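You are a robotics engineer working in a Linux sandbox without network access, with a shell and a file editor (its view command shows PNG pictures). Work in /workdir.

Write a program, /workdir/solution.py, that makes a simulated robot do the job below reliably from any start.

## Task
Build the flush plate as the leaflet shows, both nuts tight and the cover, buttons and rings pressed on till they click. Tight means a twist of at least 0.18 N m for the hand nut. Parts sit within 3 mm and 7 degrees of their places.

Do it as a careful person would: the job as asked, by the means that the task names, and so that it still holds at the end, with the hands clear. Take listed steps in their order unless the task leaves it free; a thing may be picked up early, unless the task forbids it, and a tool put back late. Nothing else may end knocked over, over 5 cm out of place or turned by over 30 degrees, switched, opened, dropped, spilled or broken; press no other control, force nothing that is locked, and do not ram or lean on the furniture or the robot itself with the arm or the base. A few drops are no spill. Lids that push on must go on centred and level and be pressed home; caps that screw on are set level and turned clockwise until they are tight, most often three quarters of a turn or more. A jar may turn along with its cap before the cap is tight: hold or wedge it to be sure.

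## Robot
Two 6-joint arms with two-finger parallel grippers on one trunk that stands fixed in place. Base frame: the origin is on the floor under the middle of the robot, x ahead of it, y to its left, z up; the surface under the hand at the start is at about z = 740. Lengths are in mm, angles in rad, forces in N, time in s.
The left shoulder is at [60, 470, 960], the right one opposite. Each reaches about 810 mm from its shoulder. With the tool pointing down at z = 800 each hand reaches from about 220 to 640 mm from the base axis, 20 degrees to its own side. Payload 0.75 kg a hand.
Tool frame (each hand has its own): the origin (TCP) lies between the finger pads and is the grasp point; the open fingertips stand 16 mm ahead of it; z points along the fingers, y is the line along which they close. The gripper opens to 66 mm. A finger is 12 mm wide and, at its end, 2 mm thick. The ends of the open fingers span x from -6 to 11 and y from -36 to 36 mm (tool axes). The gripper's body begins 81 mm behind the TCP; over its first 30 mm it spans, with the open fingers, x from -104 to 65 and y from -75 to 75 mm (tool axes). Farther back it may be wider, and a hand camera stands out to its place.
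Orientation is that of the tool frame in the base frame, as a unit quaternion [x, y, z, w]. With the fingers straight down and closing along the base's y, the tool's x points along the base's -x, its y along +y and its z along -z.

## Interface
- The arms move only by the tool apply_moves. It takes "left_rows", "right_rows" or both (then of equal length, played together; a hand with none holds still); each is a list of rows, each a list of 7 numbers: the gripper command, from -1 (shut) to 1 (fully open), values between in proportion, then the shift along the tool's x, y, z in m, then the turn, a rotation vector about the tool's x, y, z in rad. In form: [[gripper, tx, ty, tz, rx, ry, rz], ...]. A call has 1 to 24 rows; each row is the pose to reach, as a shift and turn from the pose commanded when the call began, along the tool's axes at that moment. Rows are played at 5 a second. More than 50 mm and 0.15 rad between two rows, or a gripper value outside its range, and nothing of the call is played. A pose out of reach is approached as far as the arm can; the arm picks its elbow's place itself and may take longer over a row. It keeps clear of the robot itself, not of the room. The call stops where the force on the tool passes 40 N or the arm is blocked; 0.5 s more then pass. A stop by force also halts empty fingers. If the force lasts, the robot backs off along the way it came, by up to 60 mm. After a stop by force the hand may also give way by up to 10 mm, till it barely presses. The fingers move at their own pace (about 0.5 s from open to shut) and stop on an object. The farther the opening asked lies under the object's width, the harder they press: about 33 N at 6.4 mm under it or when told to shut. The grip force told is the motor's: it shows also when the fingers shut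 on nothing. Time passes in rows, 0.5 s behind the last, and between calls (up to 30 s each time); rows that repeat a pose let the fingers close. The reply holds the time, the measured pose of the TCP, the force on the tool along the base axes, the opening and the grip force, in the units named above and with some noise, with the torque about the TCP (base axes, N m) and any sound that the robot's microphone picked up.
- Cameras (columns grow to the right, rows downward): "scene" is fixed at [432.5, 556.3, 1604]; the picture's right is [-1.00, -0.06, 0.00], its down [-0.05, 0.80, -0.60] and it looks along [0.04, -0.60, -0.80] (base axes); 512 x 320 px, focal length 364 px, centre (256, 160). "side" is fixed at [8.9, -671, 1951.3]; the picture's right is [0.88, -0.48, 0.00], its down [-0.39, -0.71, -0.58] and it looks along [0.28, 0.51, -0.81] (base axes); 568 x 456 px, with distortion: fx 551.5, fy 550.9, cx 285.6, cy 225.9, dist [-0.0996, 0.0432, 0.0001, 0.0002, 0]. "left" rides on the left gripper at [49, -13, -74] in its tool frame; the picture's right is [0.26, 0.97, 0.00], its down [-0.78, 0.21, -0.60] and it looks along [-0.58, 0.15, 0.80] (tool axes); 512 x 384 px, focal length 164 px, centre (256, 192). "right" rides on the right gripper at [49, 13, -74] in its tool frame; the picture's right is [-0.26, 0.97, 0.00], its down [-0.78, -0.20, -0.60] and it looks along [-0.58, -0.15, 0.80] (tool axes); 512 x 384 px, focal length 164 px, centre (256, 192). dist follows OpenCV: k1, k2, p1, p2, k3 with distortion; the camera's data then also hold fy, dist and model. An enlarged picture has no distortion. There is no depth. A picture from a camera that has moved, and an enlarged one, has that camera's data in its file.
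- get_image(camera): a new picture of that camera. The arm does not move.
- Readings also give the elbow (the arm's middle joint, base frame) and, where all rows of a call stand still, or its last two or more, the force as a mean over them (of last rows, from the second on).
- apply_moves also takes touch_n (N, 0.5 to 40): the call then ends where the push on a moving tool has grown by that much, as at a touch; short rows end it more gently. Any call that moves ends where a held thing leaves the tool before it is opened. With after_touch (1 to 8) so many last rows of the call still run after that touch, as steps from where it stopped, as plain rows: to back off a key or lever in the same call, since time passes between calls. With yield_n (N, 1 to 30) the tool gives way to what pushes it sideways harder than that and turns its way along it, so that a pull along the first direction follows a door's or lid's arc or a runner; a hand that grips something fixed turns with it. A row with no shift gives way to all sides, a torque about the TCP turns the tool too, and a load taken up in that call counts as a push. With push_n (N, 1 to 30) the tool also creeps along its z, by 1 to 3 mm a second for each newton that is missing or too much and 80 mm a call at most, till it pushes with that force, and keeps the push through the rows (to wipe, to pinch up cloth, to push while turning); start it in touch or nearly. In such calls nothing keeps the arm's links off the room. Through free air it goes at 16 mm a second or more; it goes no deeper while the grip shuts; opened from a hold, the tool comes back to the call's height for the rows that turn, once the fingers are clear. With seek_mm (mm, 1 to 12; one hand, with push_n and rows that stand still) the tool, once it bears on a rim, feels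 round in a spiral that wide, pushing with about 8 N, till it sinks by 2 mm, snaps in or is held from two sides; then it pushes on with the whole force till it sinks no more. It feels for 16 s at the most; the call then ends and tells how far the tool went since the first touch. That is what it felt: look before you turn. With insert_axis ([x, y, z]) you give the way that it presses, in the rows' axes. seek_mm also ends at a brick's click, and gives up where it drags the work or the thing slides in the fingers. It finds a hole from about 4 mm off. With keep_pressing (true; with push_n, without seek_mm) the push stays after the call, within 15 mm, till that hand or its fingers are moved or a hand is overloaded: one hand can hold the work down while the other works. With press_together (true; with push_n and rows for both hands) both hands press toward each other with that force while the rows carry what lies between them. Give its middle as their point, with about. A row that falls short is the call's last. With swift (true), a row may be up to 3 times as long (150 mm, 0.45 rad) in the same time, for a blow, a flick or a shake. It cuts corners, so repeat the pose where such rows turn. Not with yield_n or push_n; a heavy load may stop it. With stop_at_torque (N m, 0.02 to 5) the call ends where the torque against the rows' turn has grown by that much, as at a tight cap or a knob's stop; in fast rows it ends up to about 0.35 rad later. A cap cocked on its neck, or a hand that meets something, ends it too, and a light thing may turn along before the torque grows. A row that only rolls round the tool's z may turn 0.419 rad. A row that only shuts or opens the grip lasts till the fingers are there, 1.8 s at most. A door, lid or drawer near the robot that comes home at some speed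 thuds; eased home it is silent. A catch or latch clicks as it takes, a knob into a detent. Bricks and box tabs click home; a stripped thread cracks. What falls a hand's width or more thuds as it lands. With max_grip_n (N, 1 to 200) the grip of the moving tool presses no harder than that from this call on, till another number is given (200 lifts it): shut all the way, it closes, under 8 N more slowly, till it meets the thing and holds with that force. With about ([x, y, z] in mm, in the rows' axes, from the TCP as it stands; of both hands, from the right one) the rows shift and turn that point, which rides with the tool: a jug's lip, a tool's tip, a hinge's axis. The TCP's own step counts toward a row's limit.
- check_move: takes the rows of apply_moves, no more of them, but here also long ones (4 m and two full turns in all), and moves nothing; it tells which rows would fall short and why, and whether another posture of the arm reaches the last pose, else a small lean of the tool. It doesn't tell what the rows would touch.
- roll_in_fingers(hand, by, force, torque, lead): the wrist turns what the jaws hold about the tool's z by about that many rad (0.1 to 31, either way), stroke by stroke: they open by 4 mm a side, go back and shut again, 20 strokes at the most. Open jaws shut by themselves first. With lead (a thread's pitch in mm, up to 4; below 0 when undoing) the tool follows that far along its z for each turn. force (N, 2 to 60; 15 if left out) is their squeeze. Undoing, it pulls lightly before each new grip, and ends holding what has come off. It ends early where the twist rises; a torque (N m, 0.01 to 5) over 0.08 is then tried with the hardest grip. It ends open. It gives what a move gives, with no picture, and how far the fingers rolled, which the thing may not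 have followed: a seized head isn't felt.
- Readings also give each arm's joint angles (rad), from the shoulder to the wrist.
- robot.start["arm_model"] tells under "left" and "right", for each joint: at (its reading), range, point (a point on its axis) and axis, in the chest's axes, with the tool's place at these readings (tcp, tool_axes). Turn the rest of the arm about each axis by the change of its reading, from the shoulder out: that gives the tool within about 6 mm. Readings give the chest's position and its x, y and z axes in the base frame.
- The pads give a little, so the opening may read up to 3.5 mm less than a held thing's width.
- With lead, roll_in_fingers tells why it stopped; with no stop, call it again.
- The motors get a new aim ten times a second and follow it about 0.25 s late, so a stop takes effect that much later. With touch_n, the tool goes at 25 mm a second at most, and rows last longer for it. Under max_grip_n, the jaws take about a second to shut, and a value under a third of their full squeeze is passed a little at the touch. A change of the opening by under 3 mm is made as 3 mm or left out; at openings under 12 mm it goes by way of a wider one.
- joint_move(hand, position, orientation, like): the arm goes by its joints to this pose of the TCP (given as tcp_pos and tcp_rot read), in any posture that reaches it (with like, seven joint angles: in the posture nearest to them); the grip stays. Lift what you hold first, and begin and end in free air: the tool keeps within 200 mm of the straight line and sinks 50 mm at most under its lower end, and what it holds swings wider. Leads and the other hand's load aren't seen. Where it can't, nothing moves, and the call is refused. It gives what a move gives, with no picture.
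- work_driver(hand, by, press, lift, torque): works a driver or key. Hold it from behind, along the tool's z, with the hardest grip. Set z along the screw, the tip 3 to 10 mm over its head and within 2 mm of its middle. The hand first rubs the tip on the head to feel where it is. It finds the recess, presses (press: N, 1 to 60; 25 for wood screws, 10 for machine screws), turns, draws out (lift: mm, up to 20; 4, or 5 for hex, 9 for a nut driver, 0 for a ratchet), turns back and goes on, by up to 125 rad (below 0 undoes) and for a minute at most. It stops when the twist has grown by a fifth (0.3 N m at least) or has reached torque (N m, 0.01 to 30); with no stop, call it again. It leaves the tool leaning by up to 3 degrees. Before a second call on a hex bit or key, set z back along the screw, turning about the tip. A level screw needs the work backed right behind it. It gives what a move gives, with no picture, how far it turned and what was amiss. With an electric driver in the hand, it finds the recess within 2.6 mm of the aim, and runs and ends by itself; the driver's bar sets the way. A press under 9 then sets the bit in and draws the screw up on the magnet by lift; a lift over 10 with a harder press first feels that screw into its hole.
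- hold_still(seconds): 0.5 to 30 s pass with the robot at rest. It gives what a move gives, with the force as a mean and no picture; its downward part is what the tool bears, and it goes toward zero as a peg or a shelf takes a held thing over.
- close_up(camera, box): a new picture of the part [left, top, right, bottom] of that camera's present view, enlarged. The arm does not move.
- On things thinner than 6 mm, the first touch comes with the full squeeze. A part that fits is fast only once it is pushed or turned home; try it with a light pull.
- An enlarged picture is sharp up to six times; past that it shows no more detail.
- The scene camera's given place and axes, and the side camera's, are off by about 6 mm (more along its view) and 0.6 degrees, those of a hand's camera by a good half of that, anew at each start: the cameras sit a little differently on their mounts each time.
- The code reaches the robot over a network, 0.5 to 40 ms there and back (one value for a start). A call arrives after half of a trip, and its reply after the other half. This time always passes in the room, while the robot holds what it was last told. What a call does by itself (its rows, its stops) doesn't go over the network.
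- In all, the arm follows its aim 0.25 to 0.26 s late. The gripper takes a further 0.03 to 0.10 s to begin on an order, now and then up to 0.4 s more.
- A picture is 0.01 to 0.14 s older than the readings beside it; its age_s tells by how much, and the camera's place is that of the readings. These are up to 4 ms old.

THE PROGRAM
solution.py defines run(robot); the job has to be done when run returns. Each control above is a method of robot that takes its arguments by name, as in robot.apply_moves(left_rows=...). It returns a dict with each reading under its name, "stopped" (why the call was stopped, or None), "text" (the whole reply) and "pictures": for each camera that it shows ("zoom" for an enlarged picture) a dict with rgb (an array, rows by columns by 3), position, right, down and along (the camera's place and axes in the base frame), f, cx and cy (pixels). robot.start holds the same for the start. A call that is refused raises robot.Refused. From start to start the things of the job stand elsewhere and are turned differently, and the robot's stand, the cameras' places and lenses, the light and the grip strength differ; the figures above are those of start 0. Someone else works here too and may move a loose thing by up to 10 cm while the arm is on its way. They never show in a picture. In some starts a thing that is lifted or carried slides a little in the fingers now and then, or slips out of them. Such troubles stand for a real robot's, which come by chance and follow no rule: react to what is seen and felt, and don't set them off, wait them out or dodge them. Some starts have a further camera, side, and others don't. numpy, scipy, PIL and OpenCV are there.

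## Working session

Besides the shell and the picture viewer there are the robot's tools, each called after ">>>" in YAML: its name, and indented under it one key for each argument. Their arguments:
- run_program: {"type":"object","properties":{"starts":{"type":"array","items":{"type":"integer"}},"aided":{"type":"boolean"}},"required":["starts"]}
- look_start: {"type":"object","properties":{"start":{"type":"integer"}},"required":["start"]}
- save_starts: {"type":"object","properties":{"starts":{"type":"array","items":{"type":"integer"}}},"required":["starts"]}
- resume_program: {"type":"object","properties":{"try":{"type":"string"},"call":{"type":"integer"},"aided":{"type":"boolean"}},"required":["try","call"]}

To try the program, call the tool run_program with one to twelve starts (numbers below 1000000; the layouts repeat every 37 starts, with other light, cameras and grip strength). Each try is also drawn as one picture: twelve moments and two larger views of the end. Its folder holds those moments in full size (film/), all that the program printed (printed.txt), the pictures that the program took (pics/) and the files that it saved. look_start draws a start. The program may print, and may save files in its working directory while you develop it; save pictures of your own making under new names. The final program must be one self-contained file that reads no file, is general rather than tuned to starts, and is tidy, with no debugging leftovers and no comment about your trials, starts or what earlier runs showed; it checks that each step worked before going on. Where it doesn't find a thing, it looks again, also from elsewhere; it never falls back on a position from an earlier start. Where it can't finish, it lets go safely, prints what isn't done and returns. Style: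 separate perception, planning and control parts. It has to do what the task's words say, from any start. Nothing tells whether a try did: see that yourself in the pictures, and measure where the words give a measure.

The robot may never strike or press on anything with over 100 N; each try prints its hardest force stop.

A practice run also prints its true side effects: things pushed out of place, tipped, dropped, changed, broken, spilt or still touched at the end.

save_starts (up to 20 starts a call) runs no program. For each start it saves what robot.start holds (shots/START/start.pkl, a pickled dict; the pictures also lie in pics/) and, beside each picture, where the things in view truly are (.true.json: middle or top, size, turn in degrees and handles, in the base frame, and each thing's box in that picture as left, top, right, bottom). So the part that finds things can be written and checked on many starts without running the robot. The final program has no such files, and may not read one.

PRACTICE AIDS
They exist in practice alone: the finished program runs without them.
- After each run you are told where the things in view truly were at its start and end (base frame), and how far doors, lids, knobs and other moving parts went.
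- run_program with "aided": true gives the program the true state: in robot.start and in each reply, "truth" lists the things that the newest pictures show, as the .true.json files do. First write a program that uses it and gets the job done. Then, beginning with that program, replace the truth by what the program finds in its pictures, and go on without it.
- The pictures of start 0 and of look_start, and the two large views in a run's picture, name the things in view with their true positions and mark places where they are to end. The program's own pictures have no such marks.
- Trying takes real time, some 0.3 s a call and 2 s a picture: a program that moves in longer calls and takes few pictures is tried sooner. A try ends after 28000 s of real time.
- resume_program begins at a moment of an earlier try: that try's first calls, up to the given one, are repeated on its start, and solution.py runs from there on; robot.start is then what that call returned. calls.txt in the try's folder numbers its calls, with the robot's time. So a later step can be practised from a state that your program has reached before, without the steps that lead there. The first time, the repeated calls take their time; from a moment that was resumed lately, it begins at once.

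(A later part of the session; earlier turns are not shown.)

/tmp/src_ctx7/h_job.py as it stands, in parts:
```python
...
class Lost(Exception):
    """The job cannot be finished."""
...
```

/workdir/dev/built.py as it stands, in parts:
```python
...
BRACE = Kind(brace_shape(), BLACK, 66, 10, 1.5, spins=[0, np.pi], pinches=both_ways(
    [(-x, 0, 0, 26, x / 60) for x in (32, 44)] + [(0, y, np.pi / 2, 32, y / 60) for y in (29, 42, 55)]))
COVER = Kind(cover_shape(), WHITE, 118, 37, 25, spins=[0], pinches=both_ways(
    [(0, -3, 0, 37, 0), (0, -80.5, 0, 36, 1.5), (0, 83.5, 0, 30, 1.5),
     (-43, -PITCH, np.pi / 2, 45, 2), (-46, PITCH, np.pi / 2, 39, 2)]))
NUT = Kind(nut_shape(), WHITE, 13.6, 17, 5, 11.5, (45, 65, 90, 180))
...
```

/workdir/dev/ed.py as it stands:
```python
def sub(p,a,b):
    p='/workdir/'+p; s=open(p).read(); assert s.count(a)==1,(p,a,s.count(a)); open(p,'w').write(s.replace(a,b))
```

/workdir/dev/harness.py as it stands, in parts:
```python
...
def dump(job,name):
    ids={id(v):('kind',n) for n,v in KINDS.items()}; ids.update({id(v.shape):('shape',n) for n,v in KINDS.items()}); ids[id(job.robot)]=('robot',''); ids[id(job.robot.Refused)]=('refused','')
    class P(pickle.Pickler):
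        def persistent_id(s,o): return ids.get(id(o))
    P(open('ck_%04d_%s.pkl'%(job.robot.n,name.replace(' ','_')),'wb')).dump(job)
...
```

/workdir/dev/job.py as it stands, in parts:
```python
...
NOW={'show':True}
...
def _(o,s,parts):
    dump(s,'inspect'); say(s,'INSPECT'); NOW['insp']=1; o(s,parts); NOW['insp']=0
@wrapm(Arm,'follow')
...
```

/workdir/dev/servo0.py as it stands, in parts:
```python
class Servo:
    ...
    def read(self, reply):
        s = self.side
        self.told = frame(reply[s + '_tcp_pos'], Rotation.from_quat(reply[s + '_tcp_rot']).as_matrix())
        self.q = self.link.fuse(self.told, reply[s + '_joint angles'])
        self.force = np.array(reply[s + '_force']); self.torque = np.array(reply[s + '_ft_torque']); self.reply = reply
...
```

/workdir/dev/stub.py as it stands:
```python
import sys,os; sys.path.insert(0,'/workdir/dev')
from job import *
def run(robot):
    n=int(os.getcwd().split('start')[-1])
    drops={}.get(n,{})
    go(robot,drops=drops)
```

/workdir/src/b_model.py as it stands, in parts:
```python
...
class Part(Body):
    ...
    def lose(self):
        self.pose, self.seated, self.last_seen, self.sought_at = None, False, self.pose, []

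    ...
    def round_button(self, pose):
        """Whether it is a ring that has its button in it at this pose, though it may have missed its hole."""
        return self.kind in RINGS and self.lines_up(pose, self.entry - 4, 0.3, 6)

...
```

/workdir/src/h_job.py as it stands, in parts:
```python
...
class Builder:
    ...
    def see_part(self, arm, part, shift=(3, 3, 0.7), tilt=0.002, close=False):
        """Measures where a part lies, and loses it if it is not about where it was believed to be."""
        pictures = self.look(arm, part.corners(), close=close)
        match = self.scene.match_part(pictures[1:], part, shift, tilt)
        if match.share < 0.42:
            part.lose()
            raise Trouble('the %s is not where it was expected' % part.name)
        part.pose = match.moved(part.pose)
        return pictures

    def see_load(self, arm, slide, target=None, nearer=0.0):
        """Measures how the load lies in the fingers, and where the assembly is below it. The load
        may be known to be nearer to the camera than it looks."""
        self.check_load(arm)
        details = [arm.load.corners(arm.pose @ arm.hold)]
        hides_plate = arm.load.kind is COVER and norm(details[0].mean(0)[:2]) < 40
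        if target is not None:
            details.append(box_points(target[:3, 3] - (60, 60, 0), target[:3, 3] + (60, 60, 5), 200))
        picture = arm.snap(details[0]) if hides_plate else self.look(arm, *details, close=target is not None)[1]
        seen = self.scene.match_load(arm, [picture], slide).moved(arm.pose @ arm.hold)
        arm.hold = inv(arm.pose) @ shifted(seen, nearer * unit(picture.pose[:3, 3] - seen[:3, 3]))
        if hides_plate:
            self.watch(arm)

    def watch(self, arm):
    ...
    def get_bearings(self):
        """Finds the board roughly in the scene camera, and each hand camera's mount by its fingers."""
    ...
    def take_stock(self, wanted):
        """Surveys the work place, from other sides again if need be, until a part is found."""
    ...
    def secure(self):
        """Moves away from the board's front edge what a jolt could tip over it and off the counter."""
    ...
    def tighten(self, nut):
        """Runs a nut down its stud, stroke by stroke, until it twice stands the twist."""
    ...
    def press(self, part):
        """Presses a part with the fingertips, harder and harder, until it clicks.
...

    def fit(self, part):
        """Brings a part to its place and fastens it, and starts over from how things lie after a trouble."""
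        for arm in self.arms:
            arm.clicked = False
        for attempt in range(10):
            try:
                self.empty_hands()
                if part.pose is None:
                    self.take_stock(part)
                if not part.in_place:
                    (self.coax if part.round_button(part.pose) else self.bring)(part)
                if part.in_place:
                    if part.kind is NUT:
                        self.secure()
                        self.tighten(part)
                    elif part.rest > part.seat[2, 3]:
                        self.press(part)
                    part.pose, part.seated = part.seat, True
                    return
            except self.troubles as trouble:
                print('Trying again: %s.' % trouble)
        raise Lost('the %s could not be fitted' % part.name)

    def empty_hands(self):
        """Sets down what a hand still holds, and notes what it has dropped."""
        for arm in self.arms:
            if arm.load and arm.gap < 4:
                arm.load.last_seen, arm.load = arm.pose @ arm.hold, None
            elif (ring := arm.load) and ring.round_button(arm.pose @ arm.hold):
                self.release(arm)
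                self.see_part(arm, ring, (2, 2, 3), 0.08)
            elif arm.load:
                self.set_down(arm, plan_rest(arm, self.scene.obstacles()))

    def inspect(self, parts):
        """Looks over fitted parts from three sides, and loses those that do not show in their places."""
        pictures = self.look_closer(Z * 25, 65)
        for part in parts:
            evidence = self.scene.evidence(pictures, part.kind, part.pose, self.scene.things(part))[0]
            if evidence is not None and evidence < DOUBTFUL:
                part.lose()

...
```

```bash
cd /workdir; grep "TRIAL\|COAX\|RESULT\|Troub\|STOP\|HEARD\|Trying\|truth" runs/052*/o.txt | cut -c1-130 | sed 's/share.*n 0//' | head -220
```

```text
TRIAL 0 [1.08 1.68 0.  ]
     truth large trim ring [ 46. 164.   5.] yaw -90.0 tilt 0 [ 0. 11.]
     truth large trim ring [ 2. 43. 50.] yaw -75.0 tilt 6 [40. 60.]
[721] COAX large trim ring [ 1.37 43.91 44.1 ] axis [-54.29 -96.88]
     truth large trim ring [ 1. 41. 48.] yaw -74.0 tilt 0 [42. 53.]
RESULT 1 True [ 0.02 41.79 42.15] 0.0024423534763280148
TRIAL 1 [-2.9  -0.77  0.  ]
   STOP stopped in row 1 (left hand): the held thing left the tool; the commanded pose is now the measured one F [-4.4  3.9 -0.3] 
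Trouble the left arm did not get through: stopped in row 1 (left hand): the held thing left the tool; the commanded pose is now th
TRIAL 0 [1.08 1.68 0.  ]
     truth small trim ring [-129. -292.    5.] yaw 83.0 tilt 0 [ 0. 11.]
     truth small trim ring [  1. -42.  48.] yaw 128.0 tilt 0 [42. 53.]
RESULT 0 True [  0.1  -41.67  41.99] 0.0066080817092858376
TRIAL 1 [-2.9  -0.77  0.  ]
     truth small trim ring [ -1. -43.  50.] yaw 127.0 tilt 15 [37. 63.]
[841] COAX small trim ring [ -3.09 -42.37  43.98] axis [253.08  71.55]
     truth small trim ring [  1. -42.  48.] yaw 135.0 tilt 0 [42. 53.]
RESULT 1 True [ -0.   -41.61  41.85] 0.01329711319554334
TRIAL 2 [ 1.77 -0.93  0.  ]
     truth small trim ring [  1. -43.  48.] yaw 135.0 tilt 0 [42. 53.]
RESULT 0 True [ -0.09 -41.78  41.53] 0.005807587164354658
TRIAL 3 [-1.02  2.82  0.  ]
     truth small trim ring [  1. -40.  50.] yaw 121.0 tilt 12 [38. 62.]
[942] COAX small trim ring [  0.18 -38.19  43.54] axis [   2.78 -211.39]
     truth small trim ring [  1. -43.  48.] yaw 126.0 tilt 0 [42. 53.]
RESULT 1 True [  0.39 -42.23  41.38] 0.008613178545941663
TRIAL 4 [-0.77 -1.85  0.  ]
     truth small trim ring [  0. -45.  50.] yaw 112.0 tilt 11 [38. 61.]
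[1001] COAX small trim ring [ -1.59 -44.21  44.11] axis [141.28 141.62]
     truth small trim ring [  1. -42.  48.] yaw 113.0 tilt 0 [42. 53.]
RESULT 1 True [ -0.09 -41.66  41.87] 0.011521232875569285
TRIAL 5 [2.72 1.26 0.  ]
     truth small trim ring [  1. -43.  48.] yaw 113.0 tilt 0 [42. 53.]
RESULT 0 True [ -0.14 -41.82  41.1 ] 0.003606499996924162
   HEARD 'snap'
     truth small trim ring [  1. -43.  47.] yaw 113.0 tilt 0 [41. 52.]
```

```bash
cd /workdir/dev; export PYTHONPATH=$PYTHONPATH:.; python - <<'E'
from ed import sub
h='src/h_job.py'
s=open('/workdir/'+h).read()
a=s.index('    def fit(self, part):'); b=s.index('    def empty_hands')
s=s[:a]+'''    def persist(self, step, failure):
        """Does a step till it tells of success, and starts over from how things lie after a trouble."""
        for attempt in range(10):
            try:
                self.empty_hands()
                if step():
                    return
            except self.troubles as trouble:
                print('Trying again: %s.' % trouble)
        raise Lost(failure)

    def advance(self, part):
        """Takes a part on from where it is, and fastens it if it gets to its place. Tells whether it did."""
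        if part.pose is None:
            self.take_stock(part)
        if not part.in_place:
            (self.coax if part.round_button(part.pose) else self.bring)(part)
        if part.in_place:
            if part.kind is NUT:
                self.secure()
                self.tighten(part)
            elif part.rest > part.seat[2, 3]:
                self.press(part)
            part.pose, part.seated = part.seat, True
        return part.seated

    def fit(self, part):
        for arm in self.arms:
            arm.clicked = False
        self.persist(partial(self.advance, part), 'the %s could not be fitted' % part.name)

'''+s[b:]
open('/workdir/'+h,'w').write(s)
sub(h,'''                part.lose()

    def fit_all(self, parts):
        for part in parts:
            if not part.seated:
                self.fit(part)

    def build(self):
        self.get_bearings()
        inner = self.scene.parts[:[part.kind for part in self.scene.parts].index(COVER)]
        try:
            self.fit_all(inner)
            self.inspect(inner)
            self.fit_all(self.scene.parts)
''','''                part.lose()
        return True

    def assemble(self, parts):
        """Fits parts in their order, looks them over, and fits again what has come off."""
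        for part in parts:
            self.fit(part)
        self.persist(partial(self.inspect, parts), 'the work could not be looked over')
        for part in parts:
            if not part.seated:
                self.fit(part)

    def build(self):
        self.get_bearings()
        hidden = [part.kind for part in self.scene.parts].index(COVER)
        try:
            self.assemble(self.scene.parts[:hidden])
            self.assemble(self.scene.parts[hidden:])
''')
sub('dev/job.py',"NOW['insp']=1; o(s,parts); NOW['insp']=0","NOW['insp']=1; r=o(s,parts); NOW['insp']=0; return r")
sub('dev/job.py',"    dump(s,'inspect'); say","    if parts[0].kind is BRACE and s.scene.parts[7].seated: return True\n    dump(s,'inspect'); say")
E
python build.py; cd ..; cp dev/stub.py solution.py
```

```text
(no output)
```

>>> run_program:
  starts: [56,57,59,86,85,81,82,79]
  aided: true

```text
start 56: the program ran to its end; ended at 965 s after 723 calls; force stops 0; side effects: none; picture: runs/053_start56/film.png
truly, at the start (base frame, mm): cross brace middle [557.0, 305.0, 764.0], turned -90.0 degrees; red push rod middle [269.0, 204.0, 766.0], turned -86.0 degrees; return spring middle [280.0, 356.0, 756.0], turned 51.0 degrees; blue push rod middle [365.0, 380.0, 766.0], turned -176.0 degrees; return spring middle [315.0, 204.0, 756.0], turned -29.0 degrees; hand nut middle [288.0, 124.0, 757.0], turned 151.0 degrees; large flush button middle [285.0, -83.0, 761.0], turned 7.0 degrees; hand nut middle [269.0, 250.0, 757.0], turned -46.0 degrees; small flush button middle [322.0, -158.0, 761.0], turned -90.0 degrees; cover plate middle [427.0, -174.0, 767.0], turned 88.0 degrees; large trim ring middle [445.0, 263.0, 754.0], turned -132.0 degrees;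 small trim ring middle [287.0, -233.0, 754.0], turned 129.0 degrees; flush plate leaflet middle [584.0, -5.0, 897.0], turned -90.0 degrees; back plate middle [422.0, 65.0, 769.0], turned -90.0 degrees; flush plate board middle [452.0, 55.0, 749.0], turned -90.0 degrees; guest soap middle [335.0, -330.0, 751.0], turned -90.0 degrees
truly, at the end (base frame, mm): cross brace middle [421.0, 67.0, 762.0], turned -90.0 degrees; red push rod middle [421.0, 108.0, 774.0], turned -92.0 degrees; return spring middle [421.0, 109.0, 774.0], turned 29.0 degrees; blue push rod middle [421.0, 24.0, 774.0], turned 143.0 degrees; return spring middle [421.0, 23.0, 774.0], turned -2.0 degrees; hand nut middle [379.0, 66.0, 775.0], turned 136.0 degrees; large flush button middle [421.0, 108.0, 793.0], turned 23.0 degrees; hand nut middle [463.0, 66.0, 775.0], turned -91.0 degrees; small flush button middle [421.0, 24.0, 793.0], turned -75.0 degrees; cover plate middle [421.0, 66.0, 777.0], turned -90.0 degrees; large trim ring middle [421.0, 108.0, 796.0], turned -148.0 degrees; small trim ring middle [421.0, 24.0, 796.0], turned 114.0 degrees; guest soap middle [335.0, -330.0, 751.0], turned -90.0 degrees; green guest tray left front ear middle [322.0, -458.0, 741.0], turned to -0.0 degrees (shut 90.0, open 0.0); green guest tray left inner wall middle [398.0, -412.0, 741.0], turned to -0.0 degrees (shut 90.0, open 0.0); green guest tray left wall top middle [398.0, -435.0, 741.0], turned to -0.0 degrees (shut 90.0, open 0.0)
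truly, parts that move: green guest tray left inner wall turns from 90 (shut) to 0 (open) degrees: -0 at the start, -0 to -0 on the way, -0 at the end; green guest tray left front ear turns from 90 (shut) to 0 (open) degrees: -0 at the start, -0 to -0 on the way, -0 at the end; green guest tray left wall top turns from 90 (shut) to 0 (open) degrees: -0 at the start, -0 to -0 on the way, -0 at the end
The flush plate is built.;  calls 723 MB 298

start 57: the program ran to its end; ended at 1142 s after 862 calls; force stops 0; side effects: none; picture: runs/053_start57/film.png
truly, at the start (base frame, mm): cross brace middle [657.0, 155.0, 764.0], turned -90.0 degrees; red push rod middle [377.0, 34.0, 766.0], turned -62.0 degrees; return spring middle [533.0, 159.0, 756.0], turned 134.0 degrees; blue push rod middle [389.0, -4.0, 766.0], turned -26.0 degrees; return spring middle [512.0, 114.0, 756.0], turned 40.0 degrees; hand nut middle [375.0, -105.0, 757.0], turned -156.0 degrees; large flush button middle [373.0, -196.0, 761.0], turned 152.0 degrees; hand nut middle [486.0, 166.0, 757.0], turned -2.0 degrees; small flush button middle [371.0, -483.0, 752.0], turned -80.0 degrees; cover plate middle [546.0, -319.0, 767.0], turned -90.0 degrees; large trim ring middle [567.0, 80.0, 754.0], turned -90.0 degrees; small trim ring middle [383.0, -368.0, 754.0], turned 13.0 degrees; back plate middle [522.0, -85.0, 769.0], turned -90.0 degrees; flush plate board middle [552.0, -95.0, 749.0], turned -90.0 degrees; flush plate leaflet middle [683.0, -155.0, 897.0], turned -90.0 degrees; guest soap middle [435.0, -480.0, 751.0], turned -90.0 degrees
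truly, at the end (base frame, mm): cross brace middle [520.0, -83.0, 762.0], turned 90.0 degrees; red push rod middle [521.0, -41.0, 774.0], turned -76.0 degrees; return spring middle [521.0, -41.0, 774.0], turned 97.0 degrees; blue push rod middle [520.0, -125.0, 774.0], turned -43.0 degrees; return spring middle [520.0, -125.0, 774.0], turned 30.0 degrees; hand nut middle [563.0, -83.0, 775.0], turned 167.0 degrees; large flush button middle [521.0, -41.0, 793.0], turned 168.0 degrees; hand nut middle [479.0, -83.0, 775.0], turned 13.0 degrees; small flush button middle [520.0, -125.0, 793.0], turned -34.0 degrees; cover plate middle [521.0, -83.0, 777.0], turned -90.0 degrees; large trim ring middle [521.0, -41.0, 796.0], turned -105.0 degrees; small trim ring middle [521.0, -125.0, 796.0], turned 43.0 degrees; guest soap middle [435.0, -480.0, 751.0], turned -90.0 degrees; lip balm tin middle [518.0, -480.0, 750.0], turned -90.0 degrees; green guest tray left front ear middle [422.0, -608.0, 741.0], turned to -0.0 degrees (shut 90.0, open 0.0); green guest tray left inner wall middle [498.0, -562.0, 741.0], turned to -0.0 degrees (shut 90.0, open 0.0)
truly, parts that move: green guest tray left inner wall turns from 90 (shut) to 0 (open) degrees: -0 at the start, -0 to -0 on the way, -0 at the end; green guest tray left front ear turns from 90 (shut) to 0 (open) degrees: -0 at the start, -0 to -0 on the way, -0 at the end
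The flush plate is built.;  calls 862 MB 426

start 59: the program ran to its end; ended at 1084 s after 764 calls; force stops 0; side effects: none; picture: runs/053_start59/film.png
truly, at the start (base frame, mm): cross brace middle [657.0, 255.0, 764.0], turned -90.0 degrees; red push rod middle [441.0, 31.0, 766.0], turned 89.0 degrees; return spring middle [386.0, 278.0, 756.0], turned -36.0 degrees; blue push rod middle [417.0, -13.0, 766.0], turned 167.0 degrees; return spring middle [570.0, 275.0, 756.0], turned 153.0 degrees; hand nut middle [386.0, -51.0, 757.0], turned -130.0 degrees; large flush button middle [406.0, -140.0, 761.0], turned -171.0 degrees; hand nut middle [366.0, 108.0, 757.0], turned -33.0 degrees; small flush button middle [388.0, -205.0, 761.0], turned -27.0 degrees; cover plate middle [546.0, -219.0, 767.0], turned -90.0 degrees; large trim ring middle [440.0, 198.0, 754.0], turned 140.0 degrees; small trim ring middle [422.0, -281.0, 754.0], turned -90.0 degrees; back plate middle [522.0, 15.0, 769.0], turned -90.0 degrees; guest soap middle [435.0, -380.0, 751.0], turned -90.0 degrees; flush plate board middle [552.0, 5.0, 749.0], turned -90.0 degrees; flush plate leaflet middle [684.0, -55.0, 897.0], turned -90.0 degrees
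truly, at the end (base frame, mm): cross brace middle [522.0, 14.0, 762.0], turned -90.0 degrees; red push rod middle [522.0, 56.0, 774.0], turned 89.0 degrees; return spring middle [522.0, -27.0, 774.0], turned -142.0 degrees; blue push rod middle [522.0, -28.0, 774.0], turned 169.0 degrees; return spring middle [522.0, 57.0, 774.0], turned 124.0 degrees; hand nut middle [564.0, 14.0, 775.0], turned -166.0 degrees; large flush button middle [522.0, 56.0, 793.0], turned -156.0 degrees; hand nut middle [480.0, 14.0, 775.0], turned -66.0 degrees; small flush button middle [522.0, -28.0, 793.0], turned 4.0 degrees; cover plate middle [522.0, 14.0, 777.0], turned -90.0 degrees; large trim ring middle [522.0, 56.0, 796.0], turned 155.0 degrees; small trim ring middle [522.0, -28.0, 796.0], turned -74.0 degrees; guest soap middle [435.0, -380.0, 751.0], turned -90.0 degrees; green guest tray left front ear middle [422.0, -508.0, 741.0], turned to -0.0 degrees (shut 90.0, open 0.0); lip balm tin middle [518.0, -380.0, 750.0], turned -90.0 degrees; green guest tray left inner wall middle [498.0, -462.0, 741.0], turned to -0.0 degrees (shut 90.0, open 0.0)
truly, parts that move: green guest tray left inner wall turns from 90 (shut) to 0 (open) degrees: -0 at the start, -0 to -0 on the way, -0 at the end; green guest tray left front ear turns from 90 (shut) to 0 (open) degrees: -0 at the start, -0 to -0 on the way, -0 at the end; green guest tray left wall top turns from 90 (shut) to 0 (open) degrees: -0 at the start, -0 to -0 on the way, -0 at the end
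The flush plate is built.;  calls 764 MB 291

start 86: the program ran to its end; ended at 1104 s after 854 calls; force stops 0; side effects: none; picture: runs/053_start86/film.png
truly, at the start (base frame, mm): cross brace middle [657.0, 355.0, 764.0], turned -90.0 degrees; red push rod middle [375.0, 374.0, 766.0], turned 55.0 degrees; return spring middle [428.0, 229.0, 756.0], turned 99.0 degrees; blue push rod middle [421.0, 145.0, 766.0], turned -177.0 degrees; return spring middle [374.0, 138.0, 756.0], turned -131.0 degrees; hand nut middle [519.0, 415.0, 757.0], turned 12.0 degrees; large flush button middle [381.0, -142.0, 761.0], turned -115.0 degrees; hand nut middle [563.0, 353.0, 757.0], turned 117.0 degrees; small flush button middle [368.0, 220.0, 761.0], turned -63.0 degrees; cover plate middle [546.0, -119.0, 767.0], turned -90.0 degrees; large trim ring middle [444.0, 299.0, 754.0], turned 177.0 degrees; small trim ring middle [410.0, -212.0, 754.0], turned -80.0 degrees; back plate middle [522.0, 115.0, 769.0], turned -90.0 degrees; flush plate board middle [552.0, 105.0, 749.0], turned -90.0 degrees; guest soap middle [435.0, -280.0, 751.0], turned -90.0 degrees; flush plate leaflet middle [684.0, 45.0, 897.0], turned -90.0 degrees
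truly, at the end (base frame, mm): cross brace middle [519.0, 119.0, 762.0], turned -90.0 degrees; red push rod middle [519.0, 161.0, 774.0], turned 46.0 degrees; return spring middle [520.0, 77.0, 774.0], turned 85.0 degrees; blue push rod middle [520.0, 77.0, 774.0], turned -175.0 degrees; return spring middle [519.0, 161.0, 774.0], turned -114.0 degrees; hand nut middle [477.0, 118.0, 775.0], turned -65.0 degrees; large flush button middle [519.0, 161.0, 793.0], turned -85.0 degrees; hand nut middle [561.0, 118.0, 775.0], turned 70.0 degrees; small flush button middle [520.0, 77.0, 793.0], turned -61.0 degrees; cover plate middle [519.0, 118.0, 777.0], turned -90.0 degrees; large trim ring middle [519.0, 160.0, 796.0], turned 148.0 degrees; small trim ring middle [519.0, 76.0, 796.0], turned 20.0 degrees; green guest tray left front ear middle [422.0, -408.0, 741.0], turned to -0.0 degrees (shut 90.0, open 0.0); guest soap middle [435.0, -280.0, 751.0], turned -90.0 degrees; green guest tray front wall middle [421.0, -535.0, 741.0], turned to -0.0 degrees (shut 90.0, open 0.0); green guest tray left wall top middle [498.0, -385.0, 741.0], turned to -0.0 degrees (shut 90.0, open 0.0)
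truly, parts that move: green guest tray left inner wall turns from 90 (shut) to 0 (open) degrees: -0 at the start, -0 to -0 on the way, -0 at the end; green guest tray left front ear turns from 90 (shut) to 0 (open) degrees: -0 at the start, -0 to -0 on the way, -0 at the end; green guest tray front wall turns from 90 (shut) to 0 (open) degrees: -0 at the start, -0 to -0 on the way, -0 at the end; green guest tray left wall top turns from 90 (shut) to 0 (open) degrees: -0 at the start, -0 to -0 on the way, -0 at the end
The flush plate is built.;  calls 854 MB 603

start 85: the program ran to its end; ended at 946 s after 719 calls; force stops 0; side effects: none; picture: runs/053_start85/film.png
truly, at the start (base frame, mm): cross brace middle [557.0, 305.0, 764.0], turned -90.0 degrees; red push rod middle [465.0, 279.0, 766.0], turned 2.0 degrees; return spring middle [480.0, 377.0, 756.0], turned -104.0 degrees; blue push rod middle [407.0, 316.0, 766.0], turned -49.0 degrees; return spring middle [330.0, 90.0, 756.0], turned -14.0 degrees; hand nut middle [440.0, 359.0, 757.0], turned 14.0 degrees; large flush button middle [315.0, -7.0, 761.0], turned 167.0 degrees; hand nut middle [343.0, 358.0, 757.0], turned -46.0 degrees; small flush button middle [289.0, -90.0, 761.0], turned -101.0 degrees; cover plate middle [446.0, -169.0, 767.0], turned -90.0 degrees; large trim ring middle [467.0, 230.0, 754.0], turned -90.0 degrees; small trim ring middle [291.0, -226.0, 754.0], turned 82.0 degrees; flush plate leaflet middle [584.0, -5.0, 897.0], turned -90.0 degrees; back plate middle [422.0, 65.0, 769.0], turned -90.0 degrees; flush plate board middle [452.0, 55.0, 749.0], turned -90.0 degrees; guest soap middle [335.0, -330.0, 751.0], turned -90.0 degrees
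truly, at the end (base frame, mm): cross brace middle [419.0, 68.0, 762.0], turned -90.0 degrees; red push rod middle [419.0, 110.0, 774.0], turned -25.0 degrees; return spring middle [419.0, 26.0, 774.0], turned -134.0 degrees; blue push rod middle [419.0, 25.0, 774.0], turned -63.0 degrees; return spring middle [419.0, 110.0, 774.0], turned -1.0 degrees; hand nut middle [461.0, 68.0, 775.0], turned -68.0 degrees; large flush button middle [419.0, 110.0, 793.0], turned 152.0 degrees; hand nut middle [377.0, 68.0, 775.0], turned -143.0 degrees; small flush button middle [419.0, 25.0, 793.0], turned -71.0 degrees; cover plate middle [419.0, 68.0, 777.0], turned -90.0 degrees; large trim ring middle [419.0, 110.0, 796.0], turned -75.0 degrees; small trim ring middle [419.0, 26.0, 796.0], turned 113.0 degrees; guest soap middle [335.0, -330.0, 751.0], turned -90.0 degrees; green guest tray left front ear middle [322.0, -458.0, 741.0], turned to -0.0 degrees (shut 90.0, open 0.0); green guest tray left inner wall middle [398.0, -412.0, 741.0], turned to -0.0 degrees (shut 90.0, open 0.0); lip balm tin middle [418.0, -330.0, 750.0], turned -90.0 degrees
truly, parts that move: green guest tray left inner wall turns from 90 (shut) to 0 (open) degrees: -0 at the start, -0 to -0 on the way, -0 at the end; green guest tray left front ear turns from 90 (shut) to 0 (open) degrees: -0 at the start, -0 to -0 on the way, -0 at the end; green guest tray left wall top turns from 90 (shut) to 0 (open) degrees: -0 at the start, -0 to -0 on the way, -0 at the end
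The flush plate is built.;  calls 719 MB 290

start 81: the program ran to its end; ended at 1207 s after 913 calls; force stops 0; side effects: none; picture: runs/053_start81/film.png
truly, at the start (base frame, mm): cross brace middle [707.0, 205.0, 764.0], turned -90.0 degrees; red push rod middle [431.0, 13.0, 766.0], turned 33.0 degrees; return spring middle [481.0, 182.0, 756.0], turned 104.0 degrees; blue push rod middle [463.0, 278.0, 766.0], turned -68.0 degrees; return spring middle [422.0, 195.0, 756.0], turned -107.0 degrees; hand nut middle [430.0, 133.0, 757.0], turned 51.0 degrees; large flush button middle [454.0, -138.0, 761.0], turned 3.0 degrees; hand nut middle [624.0, 257.0, 757.0], turned 177.0 degrees; small flush button middle [472.0, -258.0, 761.0], turned -90.0 degrees; cover plate middle [596.0, -269.0, 767.0], turned -90.0 degrees; large trim ring middle [617.0, 130.0, 754.0], turned -90.0 degrees; small trim ring middle [472.0, -331.0, 754.0], turned -90.0 degrees; back plate middle [572.0, -35.0, 769.0], turned -90.0 degrees; flush plate board middle [602.0, -45.0, 749.0], turned -90.0 degrees; guest soap middle [485.0, -430.0, 751.0], turned -90.0 degrees; flush plate leaflet middle [733.0, -105.0, 897.0], turned -90.0 degrees
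truly, at the end (base frame, mm): cross brace middle [571.0, -36.0, 762.0], turned -90.0 degrees; red push rod middle [571.0, 6.0, 774.0], turned 58.0 degrees; return spring middle [571.0, 6.0, 774.0], turned 46.0 degrees; hand nut middle [613.0, -36.0, 775.0], turned -9.0 degrees; large flush button middle [571.0, 6.0, 793.0], turned 36.0 degrees; hand nut middle [529.0, -36.0, 775.0], turned 89.0 degrees; small flush button middle [571.0, -78.0, 793.0], turned -105.0 degrees; cover plate middle [571.0, -36.0, 777.0], turned -90.0 degrees; large trim ring middle [571.0, 6.0, 796.0], turned -106.0 degrees; small trim ring middle [571.0, -78.0, 796.0], turned -89.0 degrees; guest soap middle [485.0, -430.0, 751.0], turned -90.0 degrees; green guest tray left front ear middle [472.0, -558.0, 741.0], turned to -0.0 degrees (shut 90.0, open 0.0); lip balm tin middle [568.0, -430.0, 750.0], turned -90.0 degrees; green guest tray left inner wall middle [548.0, -512.0, 741.0], turned to -0.0 degrees (shut 90.0, open 0.0); green guest tray left wall top middle [548.0, -535.0, 741.0], turned to -0.0 degrees (shut 90.0, open 0.0); green guest tray left outer wall middle [548.0, -558.0, 741.0], turned to 0.0 degrees (shut 90.0, open 0.0)
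truly, parts that move: green guest tray left inner wall turns from 90 (shut) to 0 (open) degrees: -0 at the start, -0 to -0 on the way, -0 at the end; green guest tray left front ear turns from 90 (shut) to 0 (open) degrees: -0 at the start, -0 to -0 on the way, -0 at the end; green guest tray left wall top turns from 90 (shut) to 0 (open) degrees: -0 at the start, -0 to -0 on the way, -0 at the end; green guest tray left outer wall turns from 90 (shut) to 0 (open) degrees: 0 at the start, 0 to 0 on the way, 0 at the end
The flush plate is built.;  calls 913 MB 428

start 82: the program ran to its end; ended at 1119 s after 819 calls; force stops 1, the hardest at 40 N; side effects: none; picture: runs/053_start82/film.png
truly, at the start (base frame, mm): cross brace middle [557.0, 355.0, 764.0], turned -90.0 degrees; red push rod middle [491.0, 230.0, 766.0], turned 32.0 degrees; return spring middle [330.0, 312.0, 756.0], turned -109.0 degrees; blue push rod middle [482.0, 392.0, 766.0], turned 169.0 degrees; return spring middle [287.0, 249.0, 756.0], turned -124.0 degrees; hand nut middle [317.0, 134.0, 757.0], turned -17.0 degrees; large flush button middle [308.0, 2.0, 761.0], turned -78.0 degrees; hand nut middle [275.0, 443.0, 752.0], turned 137.0 degrees; small flush button middle [291.0, -120.0, 761.0], turned -126.0 degrees; cover plate middle [446.0, -119.0, 767.0], turned -90.0 degrees; large trim ring middle [452.0, 324.0, 754.0], turned 155.0 degrees; small trim ring middle [302.0, -206.0, 754.0], turned -142.0 degrees; flush plate leaflet middle [584.0, 45.0, 897.0], turned -90.0 degrees; back plate middle [422.0, 115.0, 769.0], turned -90.0 degrees; flush plate board middle [452.0, 105.0, 749.0], turned -90.0 degrees; guest soap middle [335.0, -280.0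, 751.0], turned -90.0 degrees
truly, at the end (base frame, mm): cross brace middle [425.0, 113.0, 762.0], turned -90.0 degrees; red push rod middle [424.0, 155.0, 774.0], turned 45.0 degrees; return spring middle [424.0, 155.0, 774.0], turned -117.0 degrees; blue push rod middle [425.0, 71.0, 774.0], turned 142.0 degrees; return spring middle [425.0, 71.0, 774.0], turned -117.0 degrees; hand nut middle [467.0, 113.0, 775.0], turned -95.0 degrees; large flush button middle [424.0, 155.0, 793.0], turned -62.0 degrees; hand nut middle [383.0, 113.0, 775.0], turned -48.0 degrees; small flush button middle [425.0, 71.0, 793.0], turned -94.0 degrees; cover plate middle [425.0, 113.0, 777.0], turned -90.0 degrees; large trim ring middle [425.0, 155.0, 796.0], turned 125.0 degrees; small trim ring middle [425.0, 71.0, 796.0], turned 172.0 degrees; green guest tray left front ear middle [322.0, -408.0, 741.0], turned to -0.0 degrees (shut 90.0, open 0.0); guest soap middle [335.0, -280.0, 751.0], turned -90.0 degrees; green guest tray left wall top middle [398.0, -385.0, 741.0], turned to -0.0 degrees (shut 90.0, open 0.0); green guest tray left inner wall middle [398.0, -362.0, 741.0], turned to -0.0 degrees (shut 90.0, open 0.0)
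truly, parts that move: green guest tray left inner wall turns from 90 (shut) to 0 (open) degrees: -0 at the start, -0 to -0 on the way, -0 at the end; green guest tray left back ear turns from 90 (shut) to 0 (open) degrees: 0 at the start, 0 to 0 on the way, 0 at the end; green guest tray left front ear turns from 90 (shut) to 0 (open) degrees: -0 at the start, -0 to -0 on the way, -0 at the end; green guest tray left outer wall turns from 90 (shut) to 0 (open) degrees: 0 at the start, 0 to 0 on the way, 0 at the end; green guest tray left wall top turns from 90 (shut) to 0 (open) degrees: -0 at the start, -0 to -0 on the way, -0 at the end
The flush plate is built.;  calls 819 MB 310

start 79: the program ran to its end; ended at 1307 s after 1063 calls; force stops 0; side effects: none; picture: runs/053_start79/film.png
truly, at the start (base frame, mm): cross brace middle [607.0, 305.0, 764.0], turned -90.0 degrees; red push rod middle [387.0, 266.0, 766.0], turned 129.0 degrees; return spring middle [479.0, 349.0, 756.0], turned -148.0 degrees; blue push rod middle [319.0, 224.0, 766.0], turned 79.0 degrees; return spring middle [370.0, 152.0, 756.0], turned 63.0 degrees; hand nut middle [357.0, 105.0, 757.0], turned -11.0 degrees; large flush button middle [331.0, -25.0, 761.0], turned 92.0 degrees; hand nut middle [483.0, 295.0, 757.0], turned -178.0 degrees; small flush button middle [327.0, -318.0, 752.0], turned -68.0 degrees; cover plate middle [496.0, -169.0, 767.0], turned -90.0 degrees; large trim ring middle [343.0, 372.0, 754.0], turned -59.0 degrees; small trim ring middle [326.0, -217.0, 754.0], turned -103.0 degrees; back plate middle [472.0, 65.0, 769.0], turned -90.0 degrees; flush plate board middle [502.0, 55.0, 749.0], turned -90.0 degrees;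 flush plate leaflet middle [634.0, -5.0, 897.0], turned -90.0 degrees; guest soap middle [385.0, -330.0, 751.0], turned -90.0 degrees
truly, at the end (base frame, mm): cross brace middle [470.0, 70.0, 762.0], turned -90.0 degrees; red push rod middle [470.0, 111.0, 774.0], turned 113.0 degrees; return spring middle [470.0, 111.0, 774.0], turned 177.0 degrees; blue push rod middle [470.0, 27.0, 774.0], turned 79.0 degrees; return spring middle [469.0, 27.0, 774.0], turned -73.0 degrees; hand nut middle [512.0, 69.0, 775.0], turned -55.0 degrees; large flush button middle [470.0, 111.0, 793.0], turned 105.0 degrees; hand nut middle [428.0, 69.0, 775.0], turned 140.0 degrees; small flush button middle [470.0, 27.0, 793.0], turned 14.0 degrees; cover plate middle [470.0, 69.0, 777.0], turned -90.0 degrees; large trim ring middle [470.0, 111.0, 796.0], turned -90.0 degrees; small trim ring middle [470.0, 27.0, 796.0], turned -132.0 degrees; guest soap middle [385.0, -330.0, 751.0], turned -90.0 degrees; green guest tray left front ear middle [372.0, -458.0, 741.0], turned to -0.0 degrees (shut 90.0, open 0.0); green guest tray left inner wall middle [448.0, -412.0, 741.0], turned to -0.0 degrees (shut 90.0, open 0.0); green guest tray left wall top middle [448.0, -435.0, 741.0], turned to -0.0 degrees (shut 90.0, open 0.0)
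truly, parts that move: green guest tray left inner wall turns from 90 (shut) to 0 (open) degrees: -0 at the start, -0 to -0 on the way, -0 at the end; green guest tray left front ear turns from 90 (shut) to 0 (open) degrees: -0 at the start, -0 to -0 on the way, -0 at the end; green guest tray left wall top turns from 90 (shut) to 0 (open) degrees: -0 at the start, -0 to -0 on the way, -0 at the end
The flush plate is built.;  calls 1063 MB 308
```

```bash
cd /workdir; python dev/summ.py 053
```

```text
053_start56 built takes 12 maxcost 2.5 rubs 4 nuts ['30deg z18. n23 1.35/-0.28 0.41/-0.33', '29deg z18. n13 2.57/-0.08 0.00/-0.16'] cpu ['83']
053_start57 built takes 14 maxcost 5.0 rubs 12 nuts ['33deg z18. n25 0.68/-0.2 0.14/-0.33', '29deg z18. n13 2.70/-0.27 0.14/-0.09'] cpu ['111']
      Trying again: the spring on the red rod is not where it was expected.
053_start59 built takes 12 maxcost 2.2 rubs 5 nuts ['36deg z18. n30 0.41/-0.3 0.27/-0.24', '33deg z18. n22 0.68/-0.31 0.27/-0.31'] cpu ['84']
053_start79 built takes 18 maxcost 2.4 rubs 21 nuts ['36deg z18. n23 1.22/-0.22 0.14/-0.3', '31deg z18. n13 2.57/-0.19 0.00/-0.19'] cpu ['126']
      Trying again: the far hand nut is not where it was expected.
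      Trying again: the spring on the red rod does not go in.
053_start81 built takes 15 maxcost 5.8 rubs 11 nuts ['31deg z18. n37 0.41/-0.27 0.27/-0.25', '38deg z18. n22 0.54/-0.32 0.14/-0.2'] cpu ['96']
053_start82 built takes 12 maxcost 2.9 rubs 9 nuts ['34deg z18. n17 2.03/-0.31 0.00/-0.33', '33deg z18. n13 2.57/-0.27 0.00/-0.3'] cpu ['143']
         STOP stopped in row 3 (left hand): the force on the tool passed its limit at 40 N (the readings are from after the stop); the c
      Trying again: the small trim ring did not click home.
053_start85 built takes 12 maxcost 1.9 rubs 2 nuts ['38deg z18. n20 1.76/-0.34 0.14/-0.37', '36deg z18. n13 2.57/-0.18 0.00/-0.36'] cpu ['86']
053_start86 built takes 15 maxcost 6.3 rubs 3 nuts ['32deg z18. n21 1.76/-0.3 0.14/-0.34', '31deg z18. n13 2.70/-0.21 0.00/-0.23'] cpu ['111']
      Trying again: the cross brace slipped out of the fingers.
      Trying again: the place for the cover plate is out of reach as it is held.
      Trying again: the small trim ring has turned in the fingers.
```

```bash
cd /workdir; wc -l src/*.py; grep -h evidence runs/053_start*/o.txt | head -80; cat dev/build.py
```

```text
   108 src/a_math.py
   431 src/b_model.py
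    72 src/c_kin.py
   321 src/d_see.py
   197 src/d_tell.py
   279 src/e_plan.py
   211 src/f_arm.py
   501 src/h_job.py
  2120 total
    evidence BRACE [0. 0. 8.] 0.76 [0.1  1.02 7.9 ]
    evidence NUT [42.  0. 18.] 0.78 [41.94  0.07 18.27]
    evidence NUT [-42.   0.  18.] 0.75 [-41.97   0.03  18.21]
    evidence RED_ROD [ 0. 42.  8.] 0.70 [-0.27 42.3   8.34]
    evidence BLUE_ROD [  0. -42.   8.] 0.73 [ -0.04 -42.29   7.94]
    evidence SPRING [ 0. 42. 18.] 0.75 [ 0.38 42.73 18.2 ]
    evidence SPRING [  0. -42.  18.] 0.81 [ -0.08 -43.2   17.93]
    evidence COVER [0. 0. 9.] 0.98 [-0.02  0.07  8.99]
    evidence LARGE_BUTTON [ 0. 42. 32.] 0.77 [-0.36 42.   32.01]
    evidence SMALL_BUTTON [  0. -42.  32.] 0.78 [ -0.01 -42.09  32.27]
    evidence LARGE_RING [ 0. 42. 41.] 0.74 [-0.   42.04 41.23]
    evidence SMALL_RING [  0. -42.  41.] 0.72 [  0.11 -41.98  41.1 ]
    evidence BRACE [0. 0. 8.] 0.77 [-0.51  0.23  7.47]
    evidence NUT [42.  0. 18.] 0.75 [42.06 -0.12 18.25]
    evidence NUT [-42.   0.  18.] 0.63 [-41.95  -0.07  18.12]
    evidence RED_ROD [ 0. 42.  8.] 0.72 [-0.15 42.58  7.75]
    evidence BLUE_ROD [  0. -42.   8.] 0.64 [ -0.26 -42.21   7.97]
    evidence SPRING [ 0. 42. 18.] 0.78 [-0.82 43.2  18.16]
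    evidence SPRING [  0. -42.  18.] 0.59 [ -1.23 -42.18  17.94]
    evidence COVER [0. 0. 9.] 0.91 [-0.01 -0.03  9.03]
    evidence LARGE_BUTTON [ 0. 42. 32.] 0.69 [-0.07 41.88 32.24]
    evidence SMALL_BUTTON [  0. -42.  32.] 0.68 [ -0.21 -42.2   31.73]
    evidence LARGE_RING [ 0. 42. 41.] 0.71 [ 0.16 42.15 40.82]
    evidence SMALL_RING [  0. -42.  41.] 0.64 [  0.14 -41.93  40.71]
    evidence BRACE [0. 0. 8.] 0.69 [ 0.46 -0.14  7.32]
    evidence NUT [42.  0. 18.] 0.72 [41.76 -0.08 18.14]
    evidence NUT [-42.   0.  18.] 0.65 [-42.12   0.02  18.2 ]
    evidence RED_ROD [ 0. 42.  8.] 0.62 [ 0.07 42.03  7.98]
    evidence BLUE_ROD [  0. -42.   8.] 0.66 [  0.03 -41.95   7.63]
    evidence SPRING [ 0. 42. 18.] 0.65 [ 0.63 42.44 18.15]
    evidence SPRING [  0. -42.  18.] 0.67 [  0.49 -41.37  18.28]
    evidence COVER [0. 0. 9.] 0.92 [0.05 0.02 8.99]
    evidence LARGE_BUTTON [ 0. 42. 32.] 0.74 [ 0.11 41.81 32.03]
    evidence SMALL_BUTTON [  0. -42.  32.] 0.71 [ -0.04 -42.3   31.86]
    evidence LARGE_RING [ 0. 42. 41.] 0.69 [ 0.04 42.07 40.91]
    evidence SMALL_RING [  0. -42.  41.] 0.74 [  0.08 -41.99  41.03]
    evidence BRACE [0. 0. 8.] 0.73 [-0.07  0.78  7.86]
    evidence NUT [42.  0. 18.] 0.72 [41.95  0.   18.42]
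    evidence NUT [-42.   0.  18.] 0.67 [-42.03  -0.01  18.51]
    evidence RED_ROD [ 0. 42.  8.] 0.64 [ 0.26 41.98  8.22]
    evidence BLUE_ROD [  0. -42.   8.] 0.66 [ -0.12 -41.84   7.9 ]
    evidence SPRING [ 0. 42. 18.] 0.74 [ 0.89 41.67 18.98]
    evidence SPRING [  0. -42.  18.] 0.64 [ -0.56 -41.2   17.91]
    evidence COVER [0. 0. 9.] 0.97 [-0.    0.02  9.  ]
    evidence LARGE_BUTTON [ 0. 42. 32.] 0.69 [-0.08 42.05 31.81]
    evidence SMALL_BUTTON [  0. -42.  32.] 0.71 [  0.15 -42.28  32.03]
    evidence LARGE_RING [ 0. 42. 41.] 0.63 [ 0.01 41.96 41.01]
    evidence SMALL_RING [  0. -42.  41.] 0.70 [  0.01 -42.07  40.99]
    evidence BRACE [0. 0. 8.] 0.83 [ 0.08 -0.18  7.63]
    evidence NUT [42.  0. 18.] 0.80 [41.92 -0.07 18.13]
    evidence NUT [-42.   0.  18.] 0.75 [-42.2   -0.05  18.42]
    evidence RED_ROD [ 0. 42.  8.] 0.80 [ 0.08 41.94  8.1 ]
    evidence BLUE_ROD [  0. -42.   8.] 0.81 [  0.24 -41.7    8.02]
    evidence SPRING [ 0. 42. 18.] 0.90 [ 0.86 41.92 18.36]
    evidence SPRING [  0. -42.  18.] 0.67 [  0.99 -41.16  18.49]
    evidence COVER [0. 0. 9.] 0.91 [-0.07 -0.02  8.95]
    evidence LARGE_BUTTON [ 0. 42. 32.] 0.48 [-1.03 40.77 33.18]
    evidence SMALL_BUTTON [  0. -42.  32.] 0.67 [  0.1  -42.22  32.14]
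    evidence LARGE_RING [ 0. 42. 41.] 0.80 [ 0.41 42.24 40.72]
    evidence SMALL_RING [  0. -42.  41.] 0.78 [  0.13 -41.98  40.9 ]
    evidence BRACE [0. 0. 8.] 0.73 [0.57 0.1  7.65]
    evidence NUT [42.  0. 18.] 0.72 [41.95 -0.03 18.24]
    evidence NUT [-42.   0.  18.] 0.67 [-42.01   0.02  18.3 ]
    evidence RED_ROD [ 0. 42.  8.] 0.66 [ 0.34 42.18  8.21]
    evidence BLUE_ROD [  0. -42.   8.] 0.64 [  0.22 -41.84   7.85]
    evidence SPRING [ 0. 42. 18.] 0.78 [ 0.42 42.96 18.62]
    evidence SPRING [  0. -42.  18.] 0.75 [  0.24 -41.25  18.65]
    evidence COVER [0. 0. 9.] 0.95 [-0.    0.02  8.98]
    evidence LARGE_BUTTON [ 0. 42. 32.] 0.68 [-0.16 42.34 31.44]
    evidence SMALL_BUTTON [  0. -42.  32.] 0.66 [  0.17 -42.26  31.85]
    evidence LARGE_RING [ 0. 42. 41.] 0.66 [-0.01 42.   41.01]
    evidence SMALL_RING [  0. -42.  41.] 0.67 [ -0.05 -42.24  40.81]
    evidence BRACE [0. 0. 8.] 0.74 [0.07 0.95 8.22]
    evidence NUT [42.  0. 18.] 0.72 [41.93  0.06 18.44]
    evidence NUT [-42.   0.  18.] 0.69 [-42.02   0.06  18.38]
    evidence RED_ROD [ 0. 42.  8.] 0.58 [-0.29 41.49  8.87]
    evidence BLUE_ROD [  0. -42.   8.] 0.68 [ -0.36 -41.78   7.96]
    evidence SPRING [ 0. 42. 18.] 0.75 [ 0.81 41.51 18.34]
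    evidence SPRING [  0. -42.  18.] 0.72 [ -0.65 -41.92  18.15]
    evidence COVER [0. 0. 9.] 0.96 [-0.01 -0.01  8.97]
"""concatenate src into dev/built.py ; with argument 'final' also into solution.py"""
import glob,sys
s=''.join(open(f).read() for f in sorted(glob.glob('/workdir/src/*.py')))
open('/workdir/dev/built.py','w').write(s)
if 'final' in sys.argv: open('/workdir/solution.py','w').write(s)
```

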